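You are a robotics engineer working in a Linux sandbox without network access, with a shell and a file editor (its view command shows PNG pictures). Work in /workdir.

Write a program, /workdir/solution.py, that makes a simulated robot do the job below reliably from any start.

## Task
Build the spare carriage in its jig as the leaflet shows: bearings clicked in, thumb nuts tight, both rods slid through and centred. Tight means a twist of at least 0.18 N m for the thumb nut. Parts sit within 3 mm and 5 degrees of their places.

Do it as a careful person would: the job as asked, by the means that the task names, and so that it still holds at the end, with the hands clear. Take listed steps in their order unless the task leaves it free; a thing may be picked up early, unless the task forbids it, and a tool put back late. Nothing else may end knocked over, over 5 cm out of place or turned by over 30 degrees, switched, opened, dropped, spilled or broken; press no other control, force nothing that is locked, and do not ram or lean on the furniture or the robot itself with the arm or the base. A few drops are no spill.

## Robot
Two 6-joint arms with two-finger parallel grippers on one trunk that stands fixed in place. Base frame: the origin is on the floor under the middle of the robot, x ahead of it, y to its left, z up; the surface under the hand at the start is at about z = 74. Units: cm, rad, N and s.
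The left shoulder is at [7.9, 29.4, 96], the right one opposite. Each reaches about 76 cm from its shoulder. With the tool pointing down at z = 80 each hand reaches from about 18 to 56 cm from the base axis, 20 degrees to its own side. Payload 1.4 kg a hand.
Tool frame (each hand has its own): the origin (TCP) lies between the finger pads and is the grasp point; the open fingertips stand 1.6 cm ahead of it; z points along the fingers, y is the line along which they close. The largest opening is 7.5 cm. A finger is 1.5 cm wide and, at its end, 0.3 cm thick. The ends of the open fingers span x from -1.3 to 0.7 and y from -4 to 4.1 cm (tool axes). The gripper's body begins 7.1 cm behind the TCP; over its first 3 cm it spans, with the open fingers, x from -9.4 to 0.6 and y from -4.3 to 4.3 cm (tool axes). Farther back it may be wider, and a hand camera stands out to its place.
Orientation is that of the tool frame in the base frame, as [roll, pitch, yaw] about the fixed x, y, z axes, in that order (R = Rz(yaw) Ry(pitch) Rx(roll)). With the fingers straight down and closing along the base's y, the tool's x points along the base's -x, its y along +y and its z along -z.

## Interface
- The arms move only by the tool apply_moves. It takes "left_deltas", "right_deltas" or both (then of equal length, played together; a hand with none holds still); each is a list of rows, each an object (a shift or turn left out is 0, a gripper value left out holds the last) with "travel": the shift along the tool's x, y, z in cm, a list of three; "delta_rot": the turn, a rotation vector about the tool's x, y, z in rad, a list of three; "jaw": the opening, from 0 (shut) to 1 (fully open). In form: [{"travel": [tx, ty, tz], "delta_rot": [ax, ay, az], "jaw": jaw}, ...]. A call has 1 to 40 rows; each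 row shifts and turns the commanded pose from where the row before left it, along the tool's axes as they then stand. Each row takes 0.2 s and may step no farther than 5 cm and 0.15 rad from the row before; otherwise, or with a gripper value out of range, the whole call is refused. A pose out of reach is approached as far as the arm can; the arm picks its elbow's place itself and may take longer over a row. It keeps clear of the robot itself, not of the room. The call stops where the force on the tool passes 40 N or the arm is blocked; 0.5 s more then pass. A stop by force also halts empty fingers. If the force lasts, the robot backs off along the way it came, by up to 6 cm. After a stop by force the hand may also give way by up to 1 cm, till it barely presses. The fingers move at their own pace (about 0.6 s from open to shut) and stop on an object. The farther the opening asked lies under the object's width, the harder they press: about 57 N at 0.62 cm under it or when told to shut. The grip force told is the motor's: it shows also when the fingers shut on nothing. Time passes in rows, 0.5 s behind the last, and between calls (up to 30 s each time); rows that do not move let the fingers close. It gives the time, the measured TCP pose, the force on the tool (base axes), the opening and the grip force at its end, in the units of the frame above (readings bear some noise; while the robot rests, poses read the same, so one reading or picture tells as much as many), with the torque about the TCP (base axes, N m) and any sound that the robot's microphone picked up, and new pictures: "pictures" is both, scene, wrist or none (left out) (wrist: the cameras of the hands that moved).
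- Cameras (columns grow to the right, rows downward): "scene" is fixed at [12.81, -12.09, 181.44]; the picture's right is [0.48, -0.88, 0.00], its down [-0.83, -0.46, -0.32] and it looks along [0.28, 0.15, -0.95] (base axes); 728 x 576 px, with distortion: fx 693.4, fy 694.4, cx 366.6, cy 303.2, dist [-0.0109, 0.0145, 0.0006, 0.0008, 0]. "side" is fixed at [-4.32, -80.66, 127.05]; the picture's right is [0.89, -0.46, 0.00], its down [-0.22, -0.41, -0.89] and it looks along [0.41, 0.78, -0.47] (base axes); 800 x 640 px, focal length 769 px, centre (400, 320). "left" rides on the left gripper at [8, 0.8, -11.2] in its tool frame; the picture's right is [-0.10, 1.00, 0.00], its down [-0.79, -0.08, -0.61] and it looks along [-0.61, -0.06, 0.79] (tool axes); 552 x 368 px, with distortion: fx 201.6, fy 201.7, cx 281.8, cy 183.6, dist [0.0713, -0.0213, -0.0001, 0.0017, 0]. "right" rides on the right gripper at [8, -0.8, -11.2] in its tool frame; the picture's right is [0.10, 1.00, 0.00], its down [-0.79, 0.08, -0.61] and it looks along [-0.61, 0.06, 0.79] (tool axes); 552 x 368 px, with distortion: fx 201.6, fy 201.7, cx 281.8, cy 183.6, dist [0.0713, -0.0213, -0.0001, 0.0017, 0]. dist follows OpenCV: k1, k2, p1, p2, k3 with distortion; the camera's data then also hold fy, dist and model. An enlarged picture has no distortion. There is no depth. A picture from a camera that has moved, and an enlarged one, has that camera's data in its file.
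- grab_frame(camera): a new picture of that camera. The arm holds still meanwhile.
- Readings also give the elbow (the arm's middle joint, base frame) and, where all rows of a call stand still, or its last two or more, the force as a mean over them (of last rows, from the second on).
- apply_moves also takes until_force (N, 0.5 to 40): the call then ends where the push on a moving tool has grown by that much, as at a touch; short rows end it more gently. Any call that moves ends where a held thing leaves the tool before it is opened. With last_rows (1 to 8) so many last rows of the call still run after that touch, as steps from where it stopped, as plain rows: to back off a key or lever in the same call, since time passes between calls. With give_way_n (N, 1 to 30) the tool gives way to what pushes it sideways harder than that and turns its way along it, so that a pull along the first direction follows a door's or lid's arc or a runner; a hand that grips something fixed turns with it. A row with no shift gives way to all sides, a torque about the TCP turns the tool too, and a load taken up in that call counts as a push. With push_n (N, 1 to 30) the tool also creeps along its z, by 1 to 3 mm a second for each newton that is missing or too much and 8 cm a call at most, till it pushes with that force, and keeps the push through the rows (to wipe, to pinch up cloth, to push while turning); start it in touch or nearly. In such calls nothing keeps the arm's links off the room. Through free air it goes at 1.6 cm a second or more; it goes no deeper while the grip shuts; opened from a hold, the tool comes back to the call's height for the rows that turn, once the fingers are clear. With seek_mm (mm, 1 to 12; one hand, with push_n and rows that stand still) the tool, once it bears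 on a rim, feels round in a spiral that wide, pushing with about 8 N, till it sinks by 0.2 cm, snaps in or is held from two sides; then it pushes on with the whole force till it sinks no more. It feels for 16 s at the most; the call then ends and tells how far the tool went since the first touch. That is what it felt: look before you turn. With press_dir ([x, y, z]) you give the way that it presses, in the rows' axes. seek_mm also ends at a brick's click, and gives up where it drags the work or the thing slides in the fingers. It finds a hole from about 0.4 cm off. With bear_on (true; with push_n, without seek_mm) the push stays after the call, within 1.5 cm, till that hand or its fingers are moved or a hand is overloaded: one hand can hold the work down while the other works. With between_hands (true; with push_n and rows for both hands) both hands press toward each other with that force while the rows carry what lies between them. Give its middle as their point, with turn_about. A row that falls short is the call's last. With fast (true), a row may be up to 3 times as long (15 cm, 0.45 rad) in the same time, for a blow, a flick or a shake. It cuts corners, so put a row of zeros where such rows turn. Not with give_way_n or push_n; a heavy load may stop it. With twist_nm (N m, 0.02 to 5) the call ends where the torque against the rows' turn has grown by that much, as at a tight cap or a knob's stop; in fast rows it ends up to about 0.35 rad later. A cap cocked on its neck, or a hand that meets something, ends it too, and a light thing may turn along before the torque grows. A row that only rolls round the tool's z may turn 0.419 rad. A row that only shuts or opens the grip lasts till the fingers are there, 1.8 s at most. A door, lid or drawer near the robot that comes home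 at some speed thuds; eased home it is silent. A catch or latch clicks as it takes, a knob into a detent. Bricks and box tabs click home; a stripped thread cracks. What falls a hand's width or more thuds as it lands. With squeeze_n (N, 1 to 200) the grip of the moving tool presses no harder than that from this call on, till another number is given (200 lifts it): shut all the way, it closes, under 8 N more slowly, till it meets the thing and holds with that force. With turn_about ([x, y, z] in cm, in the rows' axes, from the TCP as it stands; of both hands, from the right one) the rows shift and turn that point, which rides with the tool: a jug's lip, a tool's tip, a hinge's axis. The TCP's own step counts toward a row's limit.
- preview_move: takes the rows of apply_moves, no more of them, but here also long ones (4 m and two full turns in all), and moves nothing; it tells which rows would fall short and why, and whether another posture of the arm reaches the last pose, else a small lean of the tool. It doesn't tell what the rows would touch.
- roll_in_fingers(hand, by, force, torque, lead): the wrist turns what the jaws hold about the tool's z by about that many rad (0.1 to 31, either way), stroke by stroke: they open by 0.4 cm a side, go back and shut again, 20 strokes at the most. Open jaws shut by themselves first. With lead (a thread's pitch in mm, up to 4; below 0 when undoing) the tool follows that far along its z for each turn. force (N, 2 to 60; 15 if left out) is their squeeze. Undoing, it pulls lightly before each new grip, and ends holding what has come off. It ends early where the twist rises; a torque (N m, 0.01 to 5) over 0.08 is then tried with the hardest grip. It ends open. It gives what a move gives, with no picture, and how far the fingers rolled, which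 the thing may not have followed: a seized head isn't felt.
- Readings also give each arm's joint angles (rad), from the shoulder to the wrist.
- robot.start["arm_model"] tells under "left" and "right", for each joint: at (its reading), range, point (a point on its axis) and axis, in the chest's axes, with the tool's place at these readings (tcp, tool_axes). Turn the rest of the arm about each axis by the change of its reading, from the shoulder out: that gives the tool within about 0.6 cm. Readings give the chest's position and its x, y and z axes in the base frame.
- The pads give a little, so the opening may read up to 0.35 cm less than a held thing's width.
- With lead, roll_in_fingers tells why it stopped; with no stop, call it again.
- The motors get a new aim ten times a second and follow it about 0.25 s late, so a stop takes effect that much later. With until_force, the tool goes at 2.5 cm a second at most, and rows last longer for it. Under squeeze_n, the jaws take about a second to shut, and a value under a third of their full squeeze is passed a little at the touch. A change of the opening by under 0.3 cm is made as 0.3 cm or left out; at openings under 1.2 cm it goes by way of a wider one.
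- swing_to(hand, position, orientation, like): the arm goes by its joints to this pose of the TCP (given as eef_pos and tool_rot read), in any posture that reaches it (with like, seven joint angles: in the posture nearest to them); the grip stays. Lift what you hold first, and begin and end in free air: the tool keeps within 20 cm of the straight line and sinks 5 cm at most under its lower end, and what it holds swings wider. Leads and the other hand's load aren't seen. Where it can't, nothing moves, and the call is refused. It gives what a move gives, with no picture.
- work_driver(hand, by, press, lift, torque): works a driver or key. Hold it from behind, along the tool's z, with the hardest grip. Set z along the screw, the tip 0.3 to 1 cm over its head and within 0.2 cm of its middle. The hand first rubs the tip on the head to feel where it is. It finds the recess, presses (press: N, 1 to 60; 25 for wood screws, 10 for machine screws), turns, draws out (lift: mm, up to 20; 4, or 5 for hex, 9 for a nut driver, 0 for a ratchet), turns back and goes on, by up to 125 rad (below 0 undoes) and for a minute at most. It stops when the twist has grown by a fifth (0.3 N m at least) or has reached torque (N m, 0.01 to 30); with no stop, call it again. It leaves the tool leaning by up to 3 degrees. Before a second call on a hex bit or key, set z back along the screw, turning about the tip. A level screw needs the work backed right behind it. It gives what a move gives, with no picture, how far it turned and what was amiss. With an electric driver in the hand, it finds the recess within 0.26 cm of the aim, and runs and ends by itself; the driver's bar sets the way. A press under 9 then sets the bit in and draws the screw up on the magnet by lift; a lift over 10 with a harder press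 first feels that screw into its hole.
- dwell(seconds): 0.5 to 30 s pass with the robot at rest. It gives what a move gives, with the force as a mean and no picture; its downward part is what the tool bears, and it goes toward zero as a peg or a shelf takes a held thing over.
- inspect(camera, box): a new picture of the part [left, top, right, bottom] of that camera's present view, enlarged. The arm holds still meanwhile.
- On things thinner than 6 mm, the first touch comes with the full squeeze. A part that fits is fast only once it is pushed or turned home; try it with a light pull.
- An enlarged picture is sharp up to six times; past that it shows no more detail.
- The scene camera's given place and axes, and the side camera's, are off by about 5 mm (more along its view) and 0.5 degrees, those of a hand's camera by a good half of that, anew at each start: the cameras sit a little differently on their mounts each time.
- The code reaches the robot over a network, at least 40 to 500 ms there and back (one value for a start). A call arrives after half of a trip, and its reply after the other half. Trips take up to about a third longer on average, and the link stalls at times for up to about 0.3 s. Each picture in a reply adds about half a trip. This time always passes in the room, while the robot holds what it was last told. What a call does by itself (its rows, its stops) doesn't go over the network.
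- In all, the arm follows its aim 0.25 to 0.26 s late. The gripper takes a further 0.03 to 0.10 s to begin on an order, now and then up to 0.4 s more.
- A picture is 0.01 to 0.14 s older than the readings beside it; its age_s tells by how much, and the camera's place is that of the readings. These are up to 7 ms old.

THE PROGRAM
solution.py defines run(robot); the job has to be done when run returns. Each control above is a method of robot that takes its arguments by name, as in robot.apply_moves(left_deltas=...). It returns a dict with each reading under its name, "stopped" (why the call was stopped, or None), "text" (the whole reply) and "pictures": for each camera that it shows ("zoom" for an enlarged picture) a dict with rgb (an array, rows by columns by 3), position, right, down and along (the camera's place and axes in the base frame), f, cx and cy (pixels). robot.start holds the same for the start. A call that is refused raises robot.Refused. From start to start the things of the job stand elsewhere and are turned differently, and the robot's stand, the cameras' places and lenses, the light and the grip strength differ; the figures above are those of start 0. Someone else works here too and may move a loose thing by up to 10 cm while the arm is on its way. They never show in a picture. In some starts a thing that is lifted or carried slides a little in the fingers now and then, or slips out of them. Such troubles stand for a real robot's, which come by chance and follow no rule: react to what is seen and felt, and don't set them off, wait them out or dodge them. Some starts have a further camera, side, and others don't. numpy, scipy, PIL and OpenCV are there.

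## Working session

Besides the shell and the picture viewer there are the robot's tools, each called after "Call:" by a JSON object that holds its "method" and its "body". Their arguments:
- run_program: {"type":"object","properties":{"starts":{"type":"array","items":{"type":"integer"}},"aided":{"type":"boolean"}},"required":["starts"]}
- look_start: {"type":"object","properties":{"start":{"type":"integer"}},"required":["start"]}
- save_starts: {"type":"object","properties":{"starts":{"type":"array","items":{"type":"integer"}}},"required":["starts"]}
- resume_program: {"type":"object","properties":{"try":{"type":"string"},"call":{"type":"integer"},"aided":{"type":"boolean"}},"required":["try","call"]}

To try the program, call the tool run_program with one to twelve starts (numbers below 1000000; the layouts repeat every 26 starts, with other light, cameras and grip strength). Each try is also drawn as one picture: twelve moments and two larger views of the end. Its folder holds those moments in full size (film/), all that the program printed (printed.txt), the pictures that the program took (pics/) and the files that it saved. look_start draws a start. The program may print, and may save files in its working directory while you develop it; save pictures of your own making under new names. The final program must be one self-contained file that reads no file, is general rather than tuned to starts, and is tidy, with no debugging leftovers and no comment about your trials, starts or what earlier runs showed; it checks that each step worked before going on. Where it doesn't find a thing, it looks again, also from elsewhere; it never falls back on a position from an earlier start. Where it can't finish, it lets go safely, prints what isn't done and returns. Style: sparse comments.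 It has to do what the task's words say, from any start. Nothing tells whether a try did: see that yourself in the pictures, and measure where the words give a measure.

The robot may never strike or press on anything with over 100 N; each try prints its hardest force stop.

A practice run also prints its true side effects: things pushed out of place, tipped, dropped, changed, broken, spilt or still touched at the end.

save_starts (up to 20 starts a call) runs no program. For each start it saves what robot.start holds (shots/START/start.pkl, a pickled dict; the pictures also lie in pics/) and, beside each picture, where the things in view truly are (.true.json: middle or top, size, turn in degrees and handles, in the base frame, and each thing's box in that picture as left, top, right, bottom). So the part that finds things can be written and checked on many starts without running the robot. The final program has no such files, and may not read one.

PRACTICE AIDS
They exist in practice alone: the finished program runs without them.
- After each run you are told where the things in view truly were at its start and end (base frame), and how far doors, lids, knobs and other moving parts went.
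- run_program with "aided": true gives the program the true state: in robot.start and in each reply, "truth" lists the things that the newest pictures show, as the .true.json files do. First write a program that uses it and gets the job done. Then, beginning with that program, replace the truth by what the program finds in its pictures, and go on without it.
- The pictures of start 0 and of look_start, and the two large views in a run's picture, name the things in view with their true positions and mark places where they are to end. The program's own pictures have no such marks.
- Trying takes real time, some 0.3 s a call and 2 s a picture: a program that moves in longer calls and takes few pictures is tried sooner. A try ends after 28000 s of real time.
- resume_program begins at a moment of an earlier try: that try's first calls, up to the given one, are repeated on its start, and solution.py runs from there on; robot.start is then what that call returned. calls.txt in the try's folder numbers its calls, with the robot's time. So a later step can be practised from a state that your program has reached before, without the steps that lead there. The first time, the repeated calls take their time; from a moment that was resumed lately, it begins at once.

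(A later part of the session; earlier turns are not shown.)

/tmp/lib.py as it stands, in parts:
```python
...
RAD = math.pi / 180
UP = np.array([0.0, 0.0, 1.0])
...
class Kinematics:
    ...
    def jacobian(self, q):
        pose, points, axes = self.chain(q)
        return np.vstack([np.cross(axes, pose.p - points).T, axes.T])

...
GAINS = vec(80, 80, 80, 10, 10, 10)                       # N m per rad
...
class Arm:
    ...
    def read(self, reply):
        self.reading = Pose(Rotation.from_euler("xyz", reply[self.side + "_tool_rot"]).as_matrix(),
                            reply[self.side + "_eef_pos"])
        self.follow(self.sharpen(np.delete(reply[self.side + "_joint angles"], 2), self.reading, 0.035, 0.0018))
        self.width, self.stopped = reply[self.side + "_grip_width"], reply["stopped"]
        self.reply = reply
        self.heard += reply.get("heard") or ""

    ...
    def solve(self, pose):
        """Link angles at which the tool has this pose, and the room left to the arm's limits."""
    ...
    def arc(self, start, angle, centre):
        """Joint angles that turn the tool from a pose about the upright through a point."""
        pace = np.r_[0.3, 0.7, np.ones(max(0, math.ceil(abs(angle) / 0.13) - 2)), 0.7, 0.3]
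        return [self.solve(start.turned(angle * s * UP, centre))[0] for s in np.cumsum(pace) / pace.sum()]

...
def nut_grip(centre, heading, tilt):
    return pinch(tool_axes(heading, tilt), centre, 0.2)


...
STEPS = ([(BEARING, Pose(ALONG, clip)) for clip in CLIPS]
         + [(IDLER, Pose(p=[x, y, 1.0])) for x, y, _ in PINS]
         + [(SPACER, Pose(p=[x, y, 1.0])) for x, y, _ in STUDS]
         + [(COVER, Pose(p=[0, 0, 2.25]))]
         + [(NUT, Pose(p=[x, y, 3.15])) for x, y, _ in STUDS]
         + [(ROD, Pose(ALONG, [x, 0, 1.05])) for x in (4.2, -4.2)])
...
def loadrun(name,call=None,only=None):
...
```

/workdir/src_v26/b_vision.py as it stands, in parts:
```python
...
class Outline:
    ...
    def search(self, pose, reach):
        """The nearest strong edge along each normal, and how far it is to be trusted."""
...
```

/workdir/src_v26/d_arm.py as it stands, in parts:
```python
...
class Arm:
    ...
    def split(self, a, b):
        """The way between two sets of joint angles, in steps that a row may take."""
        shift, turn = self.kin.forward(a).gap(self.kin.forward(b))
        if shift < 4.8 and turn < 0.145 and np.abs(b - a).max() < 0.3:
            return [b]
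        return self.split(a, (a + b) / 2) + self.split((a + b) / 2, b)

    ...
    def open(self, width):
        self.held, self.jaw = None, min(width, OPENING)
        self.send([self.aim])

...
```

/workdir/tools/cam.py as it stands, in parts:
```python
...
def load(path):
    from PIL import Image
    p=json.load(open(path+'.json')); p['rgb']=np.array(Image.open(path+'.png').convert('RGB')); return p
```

View /tmp/o.png

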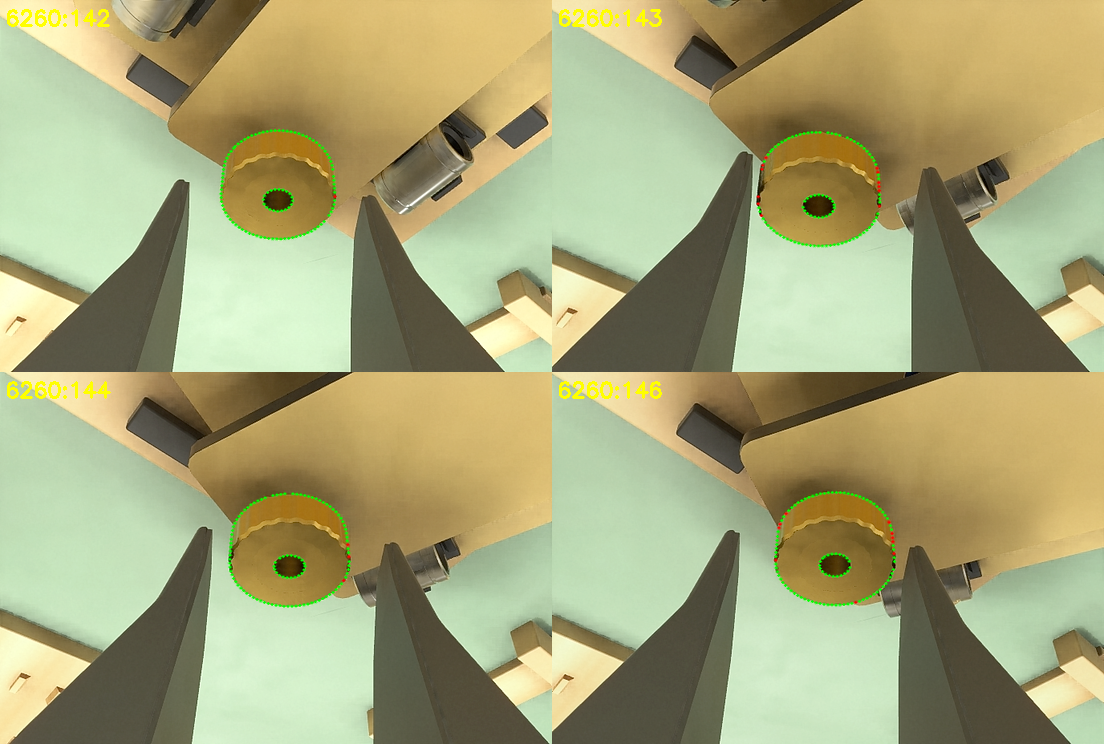

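```bash
cd /workdir && cat > /tmp/tn.py <<'E'
import sys,glob,re,numpy as np,pickle
sys.path.insert(0,'/workdir/tools')
np.set_printoptions(precision=2,suppress=True,linewidth=200)
for d in sorted(glob.glob('/workdir/runs/'+sys.argv[1]+'*')):
    TR=pickle.load(open(d+'/log.pkl','rb'))['trace']; groups=[]
    for l in open(d+'/log.txt'):
        if ' strokes ' in l: groups.append([' '.join(l.split()[3:]),[]])
        m=re.search(r'turn (\S+) (\w+) did .* at \[(.*?)\]',l)
        if m and groups and float(m[1])<-1:
            t=float(l.split()[0]); i=min((i for i,x in enumerate(TR) if x['n']>8 and x['load'].any()),key=lambda i:abs(TR[i]['t']-t))
            groups[-1][1].append([*map(float,m[3].split()),TR[i+1]['p'][2]-TR[i]['p'][2]])
    for g,a in groups:
        a=np.array(a)
        if len(a): print(d[-4:],g,len(a),'xy',a[:,:2].mean(0),'z %.2f sd %.2f max %.2f'%(a[:,2].mean(),a[:,2].std(),a[:,2].max()),'jump mean %.2f max %.2f'%(a[:,3].mean(),a[:,3].max()))
E
python /tmp/tn.py 026; python /tmp/tn.py 023
```

```text
6242 right 5.00 125.64 -74.36 12 xy [ 0.27 -0.24] z -0.17 sd 0.04 max -0.10 jump mean -0.00 max 0.02
6242 right 0.00 113.99 -86.01 13 xy [ 0.12 -0.16] z -0.16 sd 0.05 max -0.11 jump mean -0.01 max 0.02
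6244 left 10.00 70.00 -130.00 12 xy [-0.15 -0.04] z 0.00 sd 0.12 max 0.15 jump mean -0.03 max 0.01
6244 right 10.00 131.31 -68.69 11 xy [-0.02 -0.2 ] z -0.06 sd 0.08 max 0.07 jump mean -0.04 max -0.00
6247 left 35.00 41.17 -98.83 19 xy [-0.08 -0.44] z -0.07 sd 0.23 max 0.47 jump mean 0.05 max 0.14
6247 right 25.00 87.63 -32.37 18 xy [0.14 0.02] z -0.05 sd 0.04 max 0.05 jump mean 0.03 max 0.12
6248 left 5.00 71.32 -128.68 11 xy [-0.1  -0.37] z -0.07 sd 0.02 max -0.03 jump mean -0.03 max -0.01
6248 right 5.00 132.48 -67.52 11 xy [ 0.11 -0.19] z -0.18 sd 0.02 max -0.14 jump mean -0.05 max -0.04
6252 right 45.00 91.72 -18.28 20 xy [-0.01 -0.28] z 0.06 sd 0.07 max 0.14 jump mean -0.01 max 0.09
6252 right 30.00 91.95 -38.05 17 xy [-0.2  -0.42] z -0.00 sd 0.12 max 0.34 jump mean -0.06 max 0.05
6255 left 5.00 67.66 -132.34 11 xy [ 0.23 -0.36] z -0.05 sd 0.05 max 0.04 jump mean -0.06 max -0.03
6255 right 10.00 130.51 -69.49 11 xy [ 0.09 -0.13] z -0.06 sd 0.09 max 0.09 jump mean 0.01 max 0.11
6257 left 5.00 68.71 -131.29 11 xy [ 0.08 -0.36] z -0.10 sd 0.05 max 0.01 jump mean -0.05 max -0.04
6257 right 10.00 130.32 -69.68 11 xy [0.35 0.04] z -0.06 sd 0.08 max 0.05 jump mean -0.02 max 0.04
6260 right 10.00 123.58 -76.42 12 xy [ 0.31 -0.14] z 0.07 sd 0.13 max 0.24 jump mean -0.04 max 0.29
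6261 left 25.00 44.59 -115.41 16 xy [-0.11  0.04] z -0.26 sd 0.07 max -0.18 jump mean 0.14 max 0.18
6261 right 0.00 125.66 -74.34 11 xy [-0.09 -0.05] z -0.19 sd 0.03 max -0.14 jump mean -0.02 max 0.00
6263 left 40.00 41.84 -98.16 16 xy [-0.08 -0.17] z -0.17 sd 0.09 max 0.14 jump mean -0.02 max 0.10
6263 right 35.00 98.83 -41.17 16 xy [ 0.18 -0.1 ] z 0.02 sd 0.12 max 0.46 jump mean 0.08 max 0.14
6264 right 10.00 130.87 -69.13 11 xy [-0.01 -0.37] z -0.13 sd 0.10 max 0.03 jump mean -0.01 max 0.00
6264 right 0.00 120.34 -79.66 11 xy [ 0.07 -0.18] z -0.17 sd 0.02 max -0.12 jump mean -0.01 max 0.00
5200 right 10.00 129.76 -70.24 11 xy [-0.06 -0.38] z -0.08 sd 0.07 max 0.04 jump mean -0.02 max 0.03
5200 right 0.00 119.05 -80.95 12 xy [-0.08 -0.09] z -0.23 sd 0.05 max -0.19 jump mean -0.00 max 0.03
5201 right 40.00 80.32 -39.68 18 xy [ 0.22 -0.2 ] z -0.04 sd 0.03 max 0.05 jump mean -0.00 max 0.11
5203 left 35.00 26.58 -93.42 18 xy [-0.04  0.06] z -0.25 sd 0.03 max -0.20 jump mean 0.17 max 0.21
5203 right 20.00 102.42 -47.58 15 xy [ 0.1  -0.22] z -0.03 sd 0.06 max 0.18 jump mean 0.02 max 0.10
5205 right 25.00 100.08 -39.92 16 xy [-0.01 -0.27] z -0.10 sd 0.04 max 0.03 jump mean 0.16 max 0.22
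5205 right 5.00 120.47 -79.53 11 xy [-0.07 -0.1 ] z -0.15 sd 0.04 max -0.07 jump mean -0.06 max -0.03
5206 left 40.00 32.82 -87.18 18 xy [ 0.19 -0.18] z -0.18 sd 0.06 max -0.00 jump mean -0.07 max 0.02
5206 right 25.00 98.14 -41.86 16 xy [-0.03 -0.06] z -0.09 sd 0.03 max -0.05 jump mean 0.15 max 0.21
5209 left 45.00 34.08 -75.92 20 xy [-0.13 -0.18] z -0.15 sd 0.04 max -0.08 jump mean 0.02 max 0.19
5209 right 45.00 85.94 -24.06 22 xy [ 0.1  -0.13] z -0.03 sd 0.03 max 0.02 jump mean 0.04 max 0.15
5210 left 35.00 40.60 -79.40 18 xy [ 0.09 -0.23] z -0.20 sd 0.02 max -0.17 jump mean 0.10 max 0.16
5210 left 45.00 22.08 -77.92 22 xy [-0.05 -0.25] z -0.20 sd 0.18 max 0.62 jump mean 0.12 max 0.20
5211 left 45.00 21.32 -78.68 22 xy [-0.01 -0.01] z -0.25 sd 0.04 max -0.19 jump mean 0.19 max 0.25
5211 right 40.00 82.05 -47.95 17 xy [ 0.12 -0.12] z -0.07 sd 0.17 max 0.57 jump mean 0.17 max 0.26
5219 left 0.00 76.37 -123.63 11 xy [ 0.33 -0.32] z -0.03 sd 0.02 max -0.01 jump mean -0.03 max 0.00
5219 left 20.00 46.51 -113.49 14 xy [-0.04 -0.16] z -0.17 sd 0.03 max -0.10 jump mean 0.06 max 0.15
5222 left 20.00 58.11 -101.89 14 xy [-0.26 -0.26] z -0.12 sd 0.07 max 0.09 jump mean 0.06 max 0.15
5222 left 35.00 28.98 -91.02 18 xy [-0.02 -0.17] z -0.22 sd 0.02 max -0.16 jump mean 0.07 max 0.15
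5225 left 30.00 40.98 -99.02 16 xy [ 0.03 -0.12] z -0.14 sd 0.07 max 0.11 jump mean 0.15 max 0.20
5225 right 30.00 97.21 -32.79 17 xy [ 0.1  -0.08] z 0.02 sd 0.13 max 0.52 jump mean 0.01 max 0.13
```

```bash
cd /workdir && cat > /tmp/tn2.py <<'E'
exec(open('/tmp/lib.py').read())
job,pics,L=loadrun('026_start6260',457,only=[])
arm=job.right; place=job.jig@STEPS[11][1]; c=place.p+0.7*UP
start=nut_grip(c,123.58*RAD,10*RAD); G=np.array([arm.solve(start)[0]]+arm.arc(start,-3.49,c))
np.set_printoptions(precision=3)
print(arm.drag)
for i in list(range(0,len(G)-1,3))+[len(G)-2]:
    J=arm.kin.jacobian(G[i]); print(i,G[i].round(2),'d',G[i+1]-G[i],'load',J[:3].T@(-3*UP)/100/GAINS,'Jz',J[2].round(0))
for t in L['trace']:
    if 668<t['t']<700: print(round(t['t']),t['q'],t['drag'][0],t['drag'][2])
E
python /tmp/tn2.py; grep " turn " runs/026_start6247/log.txt | head -20 | cut -c1-130
```

```text
[[ 0.006  0.022  0.01   0.019  0.012  0.017]
 [ 0.     0.     0.     0.     0.     0.   ]
 [-0.007 -0.042 -0.024 -0.025 -0.015 -0.014]]
0 [ 0.42  1.11  0.76  1.29  1.37 -1.73] d [ 0.     0.    -0.    -0.007 -0.001  0.04 ] load [ 0.     0.018  0.01   0.001 -0.003  0.   ] Jz [  0. -49. -26.  -0.   1.  -0.]
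3 [ 0.42  1.11  0.76  1.24  1.37 -1.47] d [-0.001  0.    -0.    -0.023  0.004  0.131] load [ 0.     0.018  0.01   0.001 -0.003  0.   ] Jz [  0. -49. -26.  -0.   1.  -0.]
6 [ 0.42  1.11  0.76  1.18  1.39 -1.08] d [-0.002  0.    -0.    -0.019  0.012  0.128] load [ 0.     0.018  0.01   0.001 -0.003  0.   ] Jz [  0. -49. -25.  -0.   1.  -0.]
9 [ 0.41  1.11  0.75  1.12  1.43 -0.7 ] d [-0.003  0.001 -0.    -0.013  0.018  0.126] load [ 0.     0.018  0.01   0.001 -0.002 -0.   ] Jz [  0. -49. -25.  -0.   1.   0.]
12 [ 0.4   1.12  0.75  1.09  1.49 -0.32] d [-0.003  0.    -0.    -0.006  0.021  0.124] load [ 0.     0.018  0.01   0.001 -0.    -0.   ] Jz [  0. -49. -25.  -0.   0.   0.]
15 [0.39 1.12 0.75 1.08 1.56 0.05] d [-0.003 -0.     0.     0.002  0.022  0.124] load [ 0.     0.018  0.01   0.001  0.001 -0.   ] Jz [  0. -49. -25.  -0.  -0.   0.]
18 [0.38 1.12 0.75 1.1  1.62 0.43] d [-0.003 -0.     0.     0.01   0.019  0.125] load [ 0.     0.018  0.01   0.001  0.003 -0.   ] Jz [  0. -49. -25.  -0.  -1.   0.]
21 [0.38 1.11 0.75 1.14 1.67 0.8 ] d [-0.002 -0.     0.     0.017  0.014  0.127] load [ 0.     0.018  0.01   0.001  0.004 -0.   ] Jz [  0. -49. -25.  -0.  -1.   0.]
24 [0.37 1.11 0.76 1.19 1.71 1.19] d [-0.001 -0.     0.     0.022  0.007  0.13 ] load [ 0.     0.018  0.01   0.001  0.005 -0.   ] Jz [  0. -49. -26.  -0.  -2.   0.]
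27 [0.37 1.11 0.76 1.26 1.72 1.58] d [ 0.    -0.     0.     0.016 -0.001  0.092] load [ 0.     0.018  0.01   0.001  0.006 -0.   ] Jz [  0. -49. -26.  -0.  -2.   0.]
28 [0.37 1.11 0.76 1.28 1.72 1.67] d [ 0.    -0.     0.     0.007 -0.001  0.039] load [ 0.     0.018  0.01   0.001  0.006 -0.   ] Jz [  0. -49. -26.  -0.  -2.   0.]
669 [ 0.427  1.107  0.763  1.283  1.382 -1.731] [0.007 0.025 0.011 0.018 0.016 0.017] [-0.006 -0.042 -0.023 -0.02  -0.014 -0.016]
670 [ 0.428  1.106  0.763  1.281  1.383 -1.731] [0.007 0.025 0.011 0.018 0.016 0.017] [-0.006 -0.042 -0.023 -0.022 -0.014 -0.016]
677 [0.372 1.103 0.761 1.274 1.742 1.708] [0.007 0.025 0.011 0.018 0.016 0.017] [-0.006 -0.042 -0.023 -0.022 -0.014 -0.016]
678 [0.374 1.105 0.749 1.28  1.739 1.711] [0.007 0.025 0.011 0.018 0.016 0.017] [-0.006 -0.042 -0.023 -0.022 -0.014 -0.016]
680 [0.375 1.105 0.75  1.28  1.739 1.71 ] [0.007 0.025 0.011 0.018 0.016 0.017] [-0.006 -0.042 -0.023 -0.022 -0.014 -0.016]
687 [ 0.431  1.101  0.777  1.276  1.391 -1.726] [0.007 0.025 0.011 0.018 0.016 0.017] [-0.006 -0.042 -0.023 -0.022 -0.014 -0.016]
688 [ 0.43   1.089  0.777  1.275  1.389 -1.735] [0.007 0.025 0.01  0.017 0.015 0.017] [-0.006 -0.041 -0.023 -0.022 -0.014 -0.02 ]
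690 [ 0.431  1.089  0.775  1.272  1.389 -1.737] [0.007 0.025 0.01  0.017 0.015 0.017] [-0.006 -0.039 -0.023 -0.022 -0.014 -0.017]
697 [0.364 1.115 0.731 1.314 1.72  1.705] [0.007 0.025 0.01  0.017 0.015 0.017] [-0.006 -0.039 -0.023 -0.022 -0.014 -0.017]
698 [0.365 1.114 0.734 1.311 1.723 1.707] [0.007 0.025 0.01  0.017 0.015 0.017] [-0.006 -0.039 -0.023 -0.022 -0.014 -0.017]
699 [0.366 1.114 0.734 1.31  1.724 1.706] [0.007 0.025 0.01  0.017 0.015 0.017] [-0.006 -0.039 -0.023 -0.022 -0.014 -0.017]
   777 c459 turn -0.90 False did [ 0.   -0.   -0.89] at [ 0.04  0.01 -0.07] [0.07, 0.0, 0.06] 2.46
   802 c470 turn -2.44 False did [-0.01  0.   -2.43] at [-0.08 -0.07 -0.08] [0.15, 0.07, 0.1] 2.44
   820 c478 turn -2.44 False did [-0.   -0.   -2.44] at [-0.07 -0.16 -0.2 ] [0.19, 0.05, 0.08] 2.49
   838 c485 turn -2.45 False did [-0.01 -0.   -2.44] at [-0.16 -0.18 -0.18] [0.09, 0.13, 0.1] 2.44
   856 c492 turn -2.45 False did [-0.   -0.   -2.45] at [-0.03 -0.11 -0.19] [0.17, -0.01, 0.09] 2.46
   872 c498 turn -2.45 False did [-0.01 -0.   -2.44] at [-0.11 -0.18 -0.2 ] [0.15, 0.01, 0.08] 2.46
   890 c505 turn -2.45 False did [-0.01  0.   -2.45] at [-0.18 -0.21 -0.17] [0.2, 0.03, 0.08] 2.41
   905 c511 turn -2.45 False did [-0.01  0.   -2.45] at [-0.12 -0.18 -0.21] [0.2, -0.07, 0.07] 2.49
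   921 c517 turn -2.45 False did [-0.01 -0.   -2.44] at [-0.08 -0.22 -0.19] [0.15, 0.16, 0.13] 2.44
   937 c523 turn -2.45 False did [-0.01 -0.   -2.45] at [-0.05 -0.21 -0.18] [0.16, -0.06, 0.12] 2.44
   957 c532 turn -2.45 False did [-0.01  0.   -2.44] at [-0.19 -0.19 -0.12] [0.23, 0.06, 0.07] 2.49
   975 c539 turn -2.45 False did [-0.01  0.01 -2.44] at [-0.15 -0.22 -0.27] [0.08, -0.12, 0.06] 2.44
   992 c545 turn -2.45 False did [-0.   -0.   -2.45] at [-0.13 -0.2  -0.19] [0.22, 0.09, 0.11] 2.46
  1007 c551 turn -2.45 False did [-0.   -0.   -2.44] at [-0.05 -0.27 -0.22] [0.14, 0.02, 0.12] 2.46
  1024 c558 turn -2.45 False did [-0.01  0.01 -2.45] at [-0.12 -0.21 -0.2 ] [0.21, -0.09, 0.14] 2.44
  1042 c565 turn -2.44 False did [-0.    0.01 -2.44] at [-0.13 -0.19 -0.17] [0.24, -0.04, 0.1] 2.49
  1063 c576 turn -2.29 True did [-0.04 -0.06 -2.31] at [-0.55 -1.77  0.45] [0.05, -0.01, 0.04] 0.00
  1084 c588 turn -2.27 True did [-0.   -0.06 -0.9 ] at [ 1.15 -0.32  0.47] [0.0, 0.02, -0.05] 0.00
  1106 c601 turn -2.22 True did [-0.02 -0.05 -2.03] at [ 0.07 -1.73  0.17] [0.0, -0.02, 0.04] 0.00
  1130 c614 turn -2.22 True did [-0.04 -0.05 -2.25] at [-0.53 -1.74  0.35] [0.0, -0.05, 0.0] 0.00
```

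```bash
cd /workdir && ls && ls runs | tail -20 && wc -l src/*.py && cat exp/dbg0.py && cat exp/full1.py
```

```text
exp
mk.sh
pics
runs
shots
solution.py
src
src_v21
src_v22
src_v23
src_v26
start0
tools
023_start5210
023_start5211
023_start5214
023_start5219
023_start5222
023_start5225
024_start5211
025_start5211
026_start6242
026_start6244
026_start6247
026_start6248
026_start6252
026_start6253
026_start6255
026_start6257
026_start6260
026_start6261
026_start6263
026_start6264
   163 src/a_geom.py
   305 src/b_vision.py
   106 src/c_models.py
   300 src/d_arm.py
   376 src/e_find.py
   164 src/f_plan.py
   383 src/g_bench.py
   353 src/h_fetch.py
   506 src/i_job.py
  2656 total
import pickle,time,os
np.set_printoptions(precision=2,suppress=True,linewidth=220)
LOG=[];PICS=[];NOW=[0.0,0]
def note(*a):
    LOG.append('%6.0f c%d '%tuple(NOW)+' '.join('%.2f'%x if isinstance(x,float) else str(x) for x in a))
TR=[]
def trace(arm,n):
    r=arm.reply; NOW[0]=r["time"]
    TR.append(dict(t=r['time'],side=arm.side,n=n,q=arm.q.copy(),aim=arm.aim.copy(),way=arm.way.copy(),load=arm.load.copy(),drag=arm.drag.copy(),w=arm.width,g=r[arm.side+'_grasp_force'],F=r[arm.side+'_ft_force'],M=r[arm.side+'_moment'],p=arm.pose().p))
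    extra=[l for l in r['text'].split('\n') if not l.startswith(('left_','right_','time','chest','stops so far')) and 'joints allow' not in l]
    if extra: note('   text',arm.side,' | '.join(extra)[:260])
def keep(arm,pic):
    pic.n=len(PICS)
    PICS.append(dict(t=NOW[0],side=arm.side,call=NOW[1],f=pic.f,c=pic.c,pose=(pic.pose.R,pic.pose.p),links=pic.links,tint=pic.tint,width=arm.width,eye=(arm.eye.R,arm.eye.p),hold=(arm.hold.R,arm.hold.p),held=arm.held and arm.held.kind.name,fits=[]))
def snap(tag,fit,pics):
    for pic in pics:
        PICS[pic.n]['fits'].append(dict(tag=tag,pose=(fit.pose.R,fit.pose.p),support=fit.support,count=fit.count,
            uv=[(o.pic.pixel(fit.pose(o.points)).astype(np.float32),fit.good[i:i+len(o.points)]) for o,i in zip(fit.outlines,np.cumsum([0]+[len(o.points) for o in fit.outlines])) if o.pic is pic] if fit.count else []))
def dump():
    note('CPU',time.process_time())
    open('log.txt','w').write('\n'.join(LOG)+'\n'); pickle.dump(dict(pics=PICS,trace=TR),open('log.pkl','wb'))
class Counted:
    def __init__(s,r): s.r=r; s.start=r.start; s.Refused=r.Refused
    def __getattr__(s,n):
        def f(*a,**k):
            NOW[1]+=1; return getattr(s.r,n)(*a,**k)
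        return f
def plain(x,job):
    if isinstance(x,Pose): return ('Pose',x.R,x.p)
    if isinstance(x,Thing): return ('Thing',job.things.index(x))
    if isinstance(x,Arm): return ('Arm',x.side)
    if isinstance(x,Solid): return ('Solid',x.__dict__)
    return x
def unplain(x,job):
    if isinstance(x,tuple) and x and isinstance(x[0],str):
        if x[0]=='Pose': return Pose(x[1],x[2])
        if x[0]=='Thing': return job.things[x[1]]
        if x[0]=='Arm': return getattr(job,x[1])
        if x[0]=='Solid': s=Solid.__new__(Solid); s.__dict__.update(x[1]); return s
    return x
STATES={}
def checkpoint(job,tag,**k):
    note('CHECKPOINT',tag,'call',NOW[1])
    STATES[NOW[1]]=copy.deepcopy(dict(tag=tag,t=NOW[0],extra={a:plain(b,job) for a,b in k.items()},things=[(t.kind.name,t.pose.R,t.pose.p,t.merit,t.mounted) for t in job.things],
        job={a:plain(b,job) for a,b in job.__dict__.items() if a not in('things','arms','left','right')},
        arms=[{a:plain(b,job) for a,b in arm.__dict__.items() if a not in('robot','kin','reply')}|{'base':arm.kin.base} for arm in job.arms]))
    STATES[NOW[1]]['arms']=[a|{'lens':{k:(v if k!='rgb' else np.zeros((368,552,0))) for k,v in a['lens'].items()}} for a in STATES[NOW[1]]['arms']]
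    pickle.dump(STATES,open('states.pkl','wb')); open('log.txt','w').write('\n'.join(LOG)+'\n')
def restore(robot,S):
    job=Job.__new__(Job); K={k.name:k for k in globals().values() if isinstance(k,Kind)}; job.things=[]
    for n,R,p,m,mo in S['things']:
        t=Thing(K[n],Pose(R,p),m); t.mounted=mo; job.things.append(t)
    job.arms=job.right,job.left=Arm.__new__(Arm),Arm.__new__(Arm)
    for arm,d in zip(job.arms,S['arms']):
        arm.calls=0; arm.__dict__.update({a:unplain(b,job) for a,b in d.items()}); arm.robot=robot; arm.kin=Kinematics(arm.side,d['base'])
    job.failures=[]; job.bad_grips=[]; job.__dict__.update({a:unplain(b,job) for a,b in S['job'].items()})
    return job,{a:unplain(b,job) for a,b in S['extra'].items()}
RESUME=None
def run(robot):
    import traceback
    robot=Counted(robot)
    try:
        if RESUME:
            job,extra=restore(robot,RESUME[1]); NOW[:]=RESUME[1]['t'],RESUME[0]
        else: job,extra=Job(robot),{}
        main(job,extra)
    except Exception:
        note(traceback.format_exc()); print(traceback.format_exc().strip().split('\n')[-1],'at %.0f s'%NOW[0])
    finally: dump()
def main(job,extra):
    if not job.jig: job.survey()
    if RESUME:
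        job.busy and job.busy.resume()
    for kind,pose in STEPS:
        place=job.jig@pose
        if not any(t.mounted and t.kind is kind and norm(t.pose.p-place.p)<1 for t in job.things):
            if 'thing' in extra:
                th=extra.pop('thing')
                if {BEARING: job.click, NUT: job.screw_down, ROD: job.centre}.get(kind, job.check)(th,place): th.pose,th.mounted=place,True; continue
            checkpoint(job,kind.name); job.mount(kind,place)
    checkpoint(job,'end'); job.busy and job.park(job.busy); print('done at %.0f s'%NOW[0])
_trace=trace
def trace(arm,n):
    _trace(arm,n)
    if NOW[0]>2500: raise RuntimeError('too long')
_mount=Job.mount
def mount(self,kind,place):
    try: _mount(self,kind,place)
    except Stuck as e:
        note('STUCK',str(e)); print('STUCK',e,'at %.0f s'%NOW[0]); self.stuck=getattr(self,'stuck',0)+1
        if self.stuck>2: raise
        self.give_up(); self.busy=None
Job.mount=mount
```

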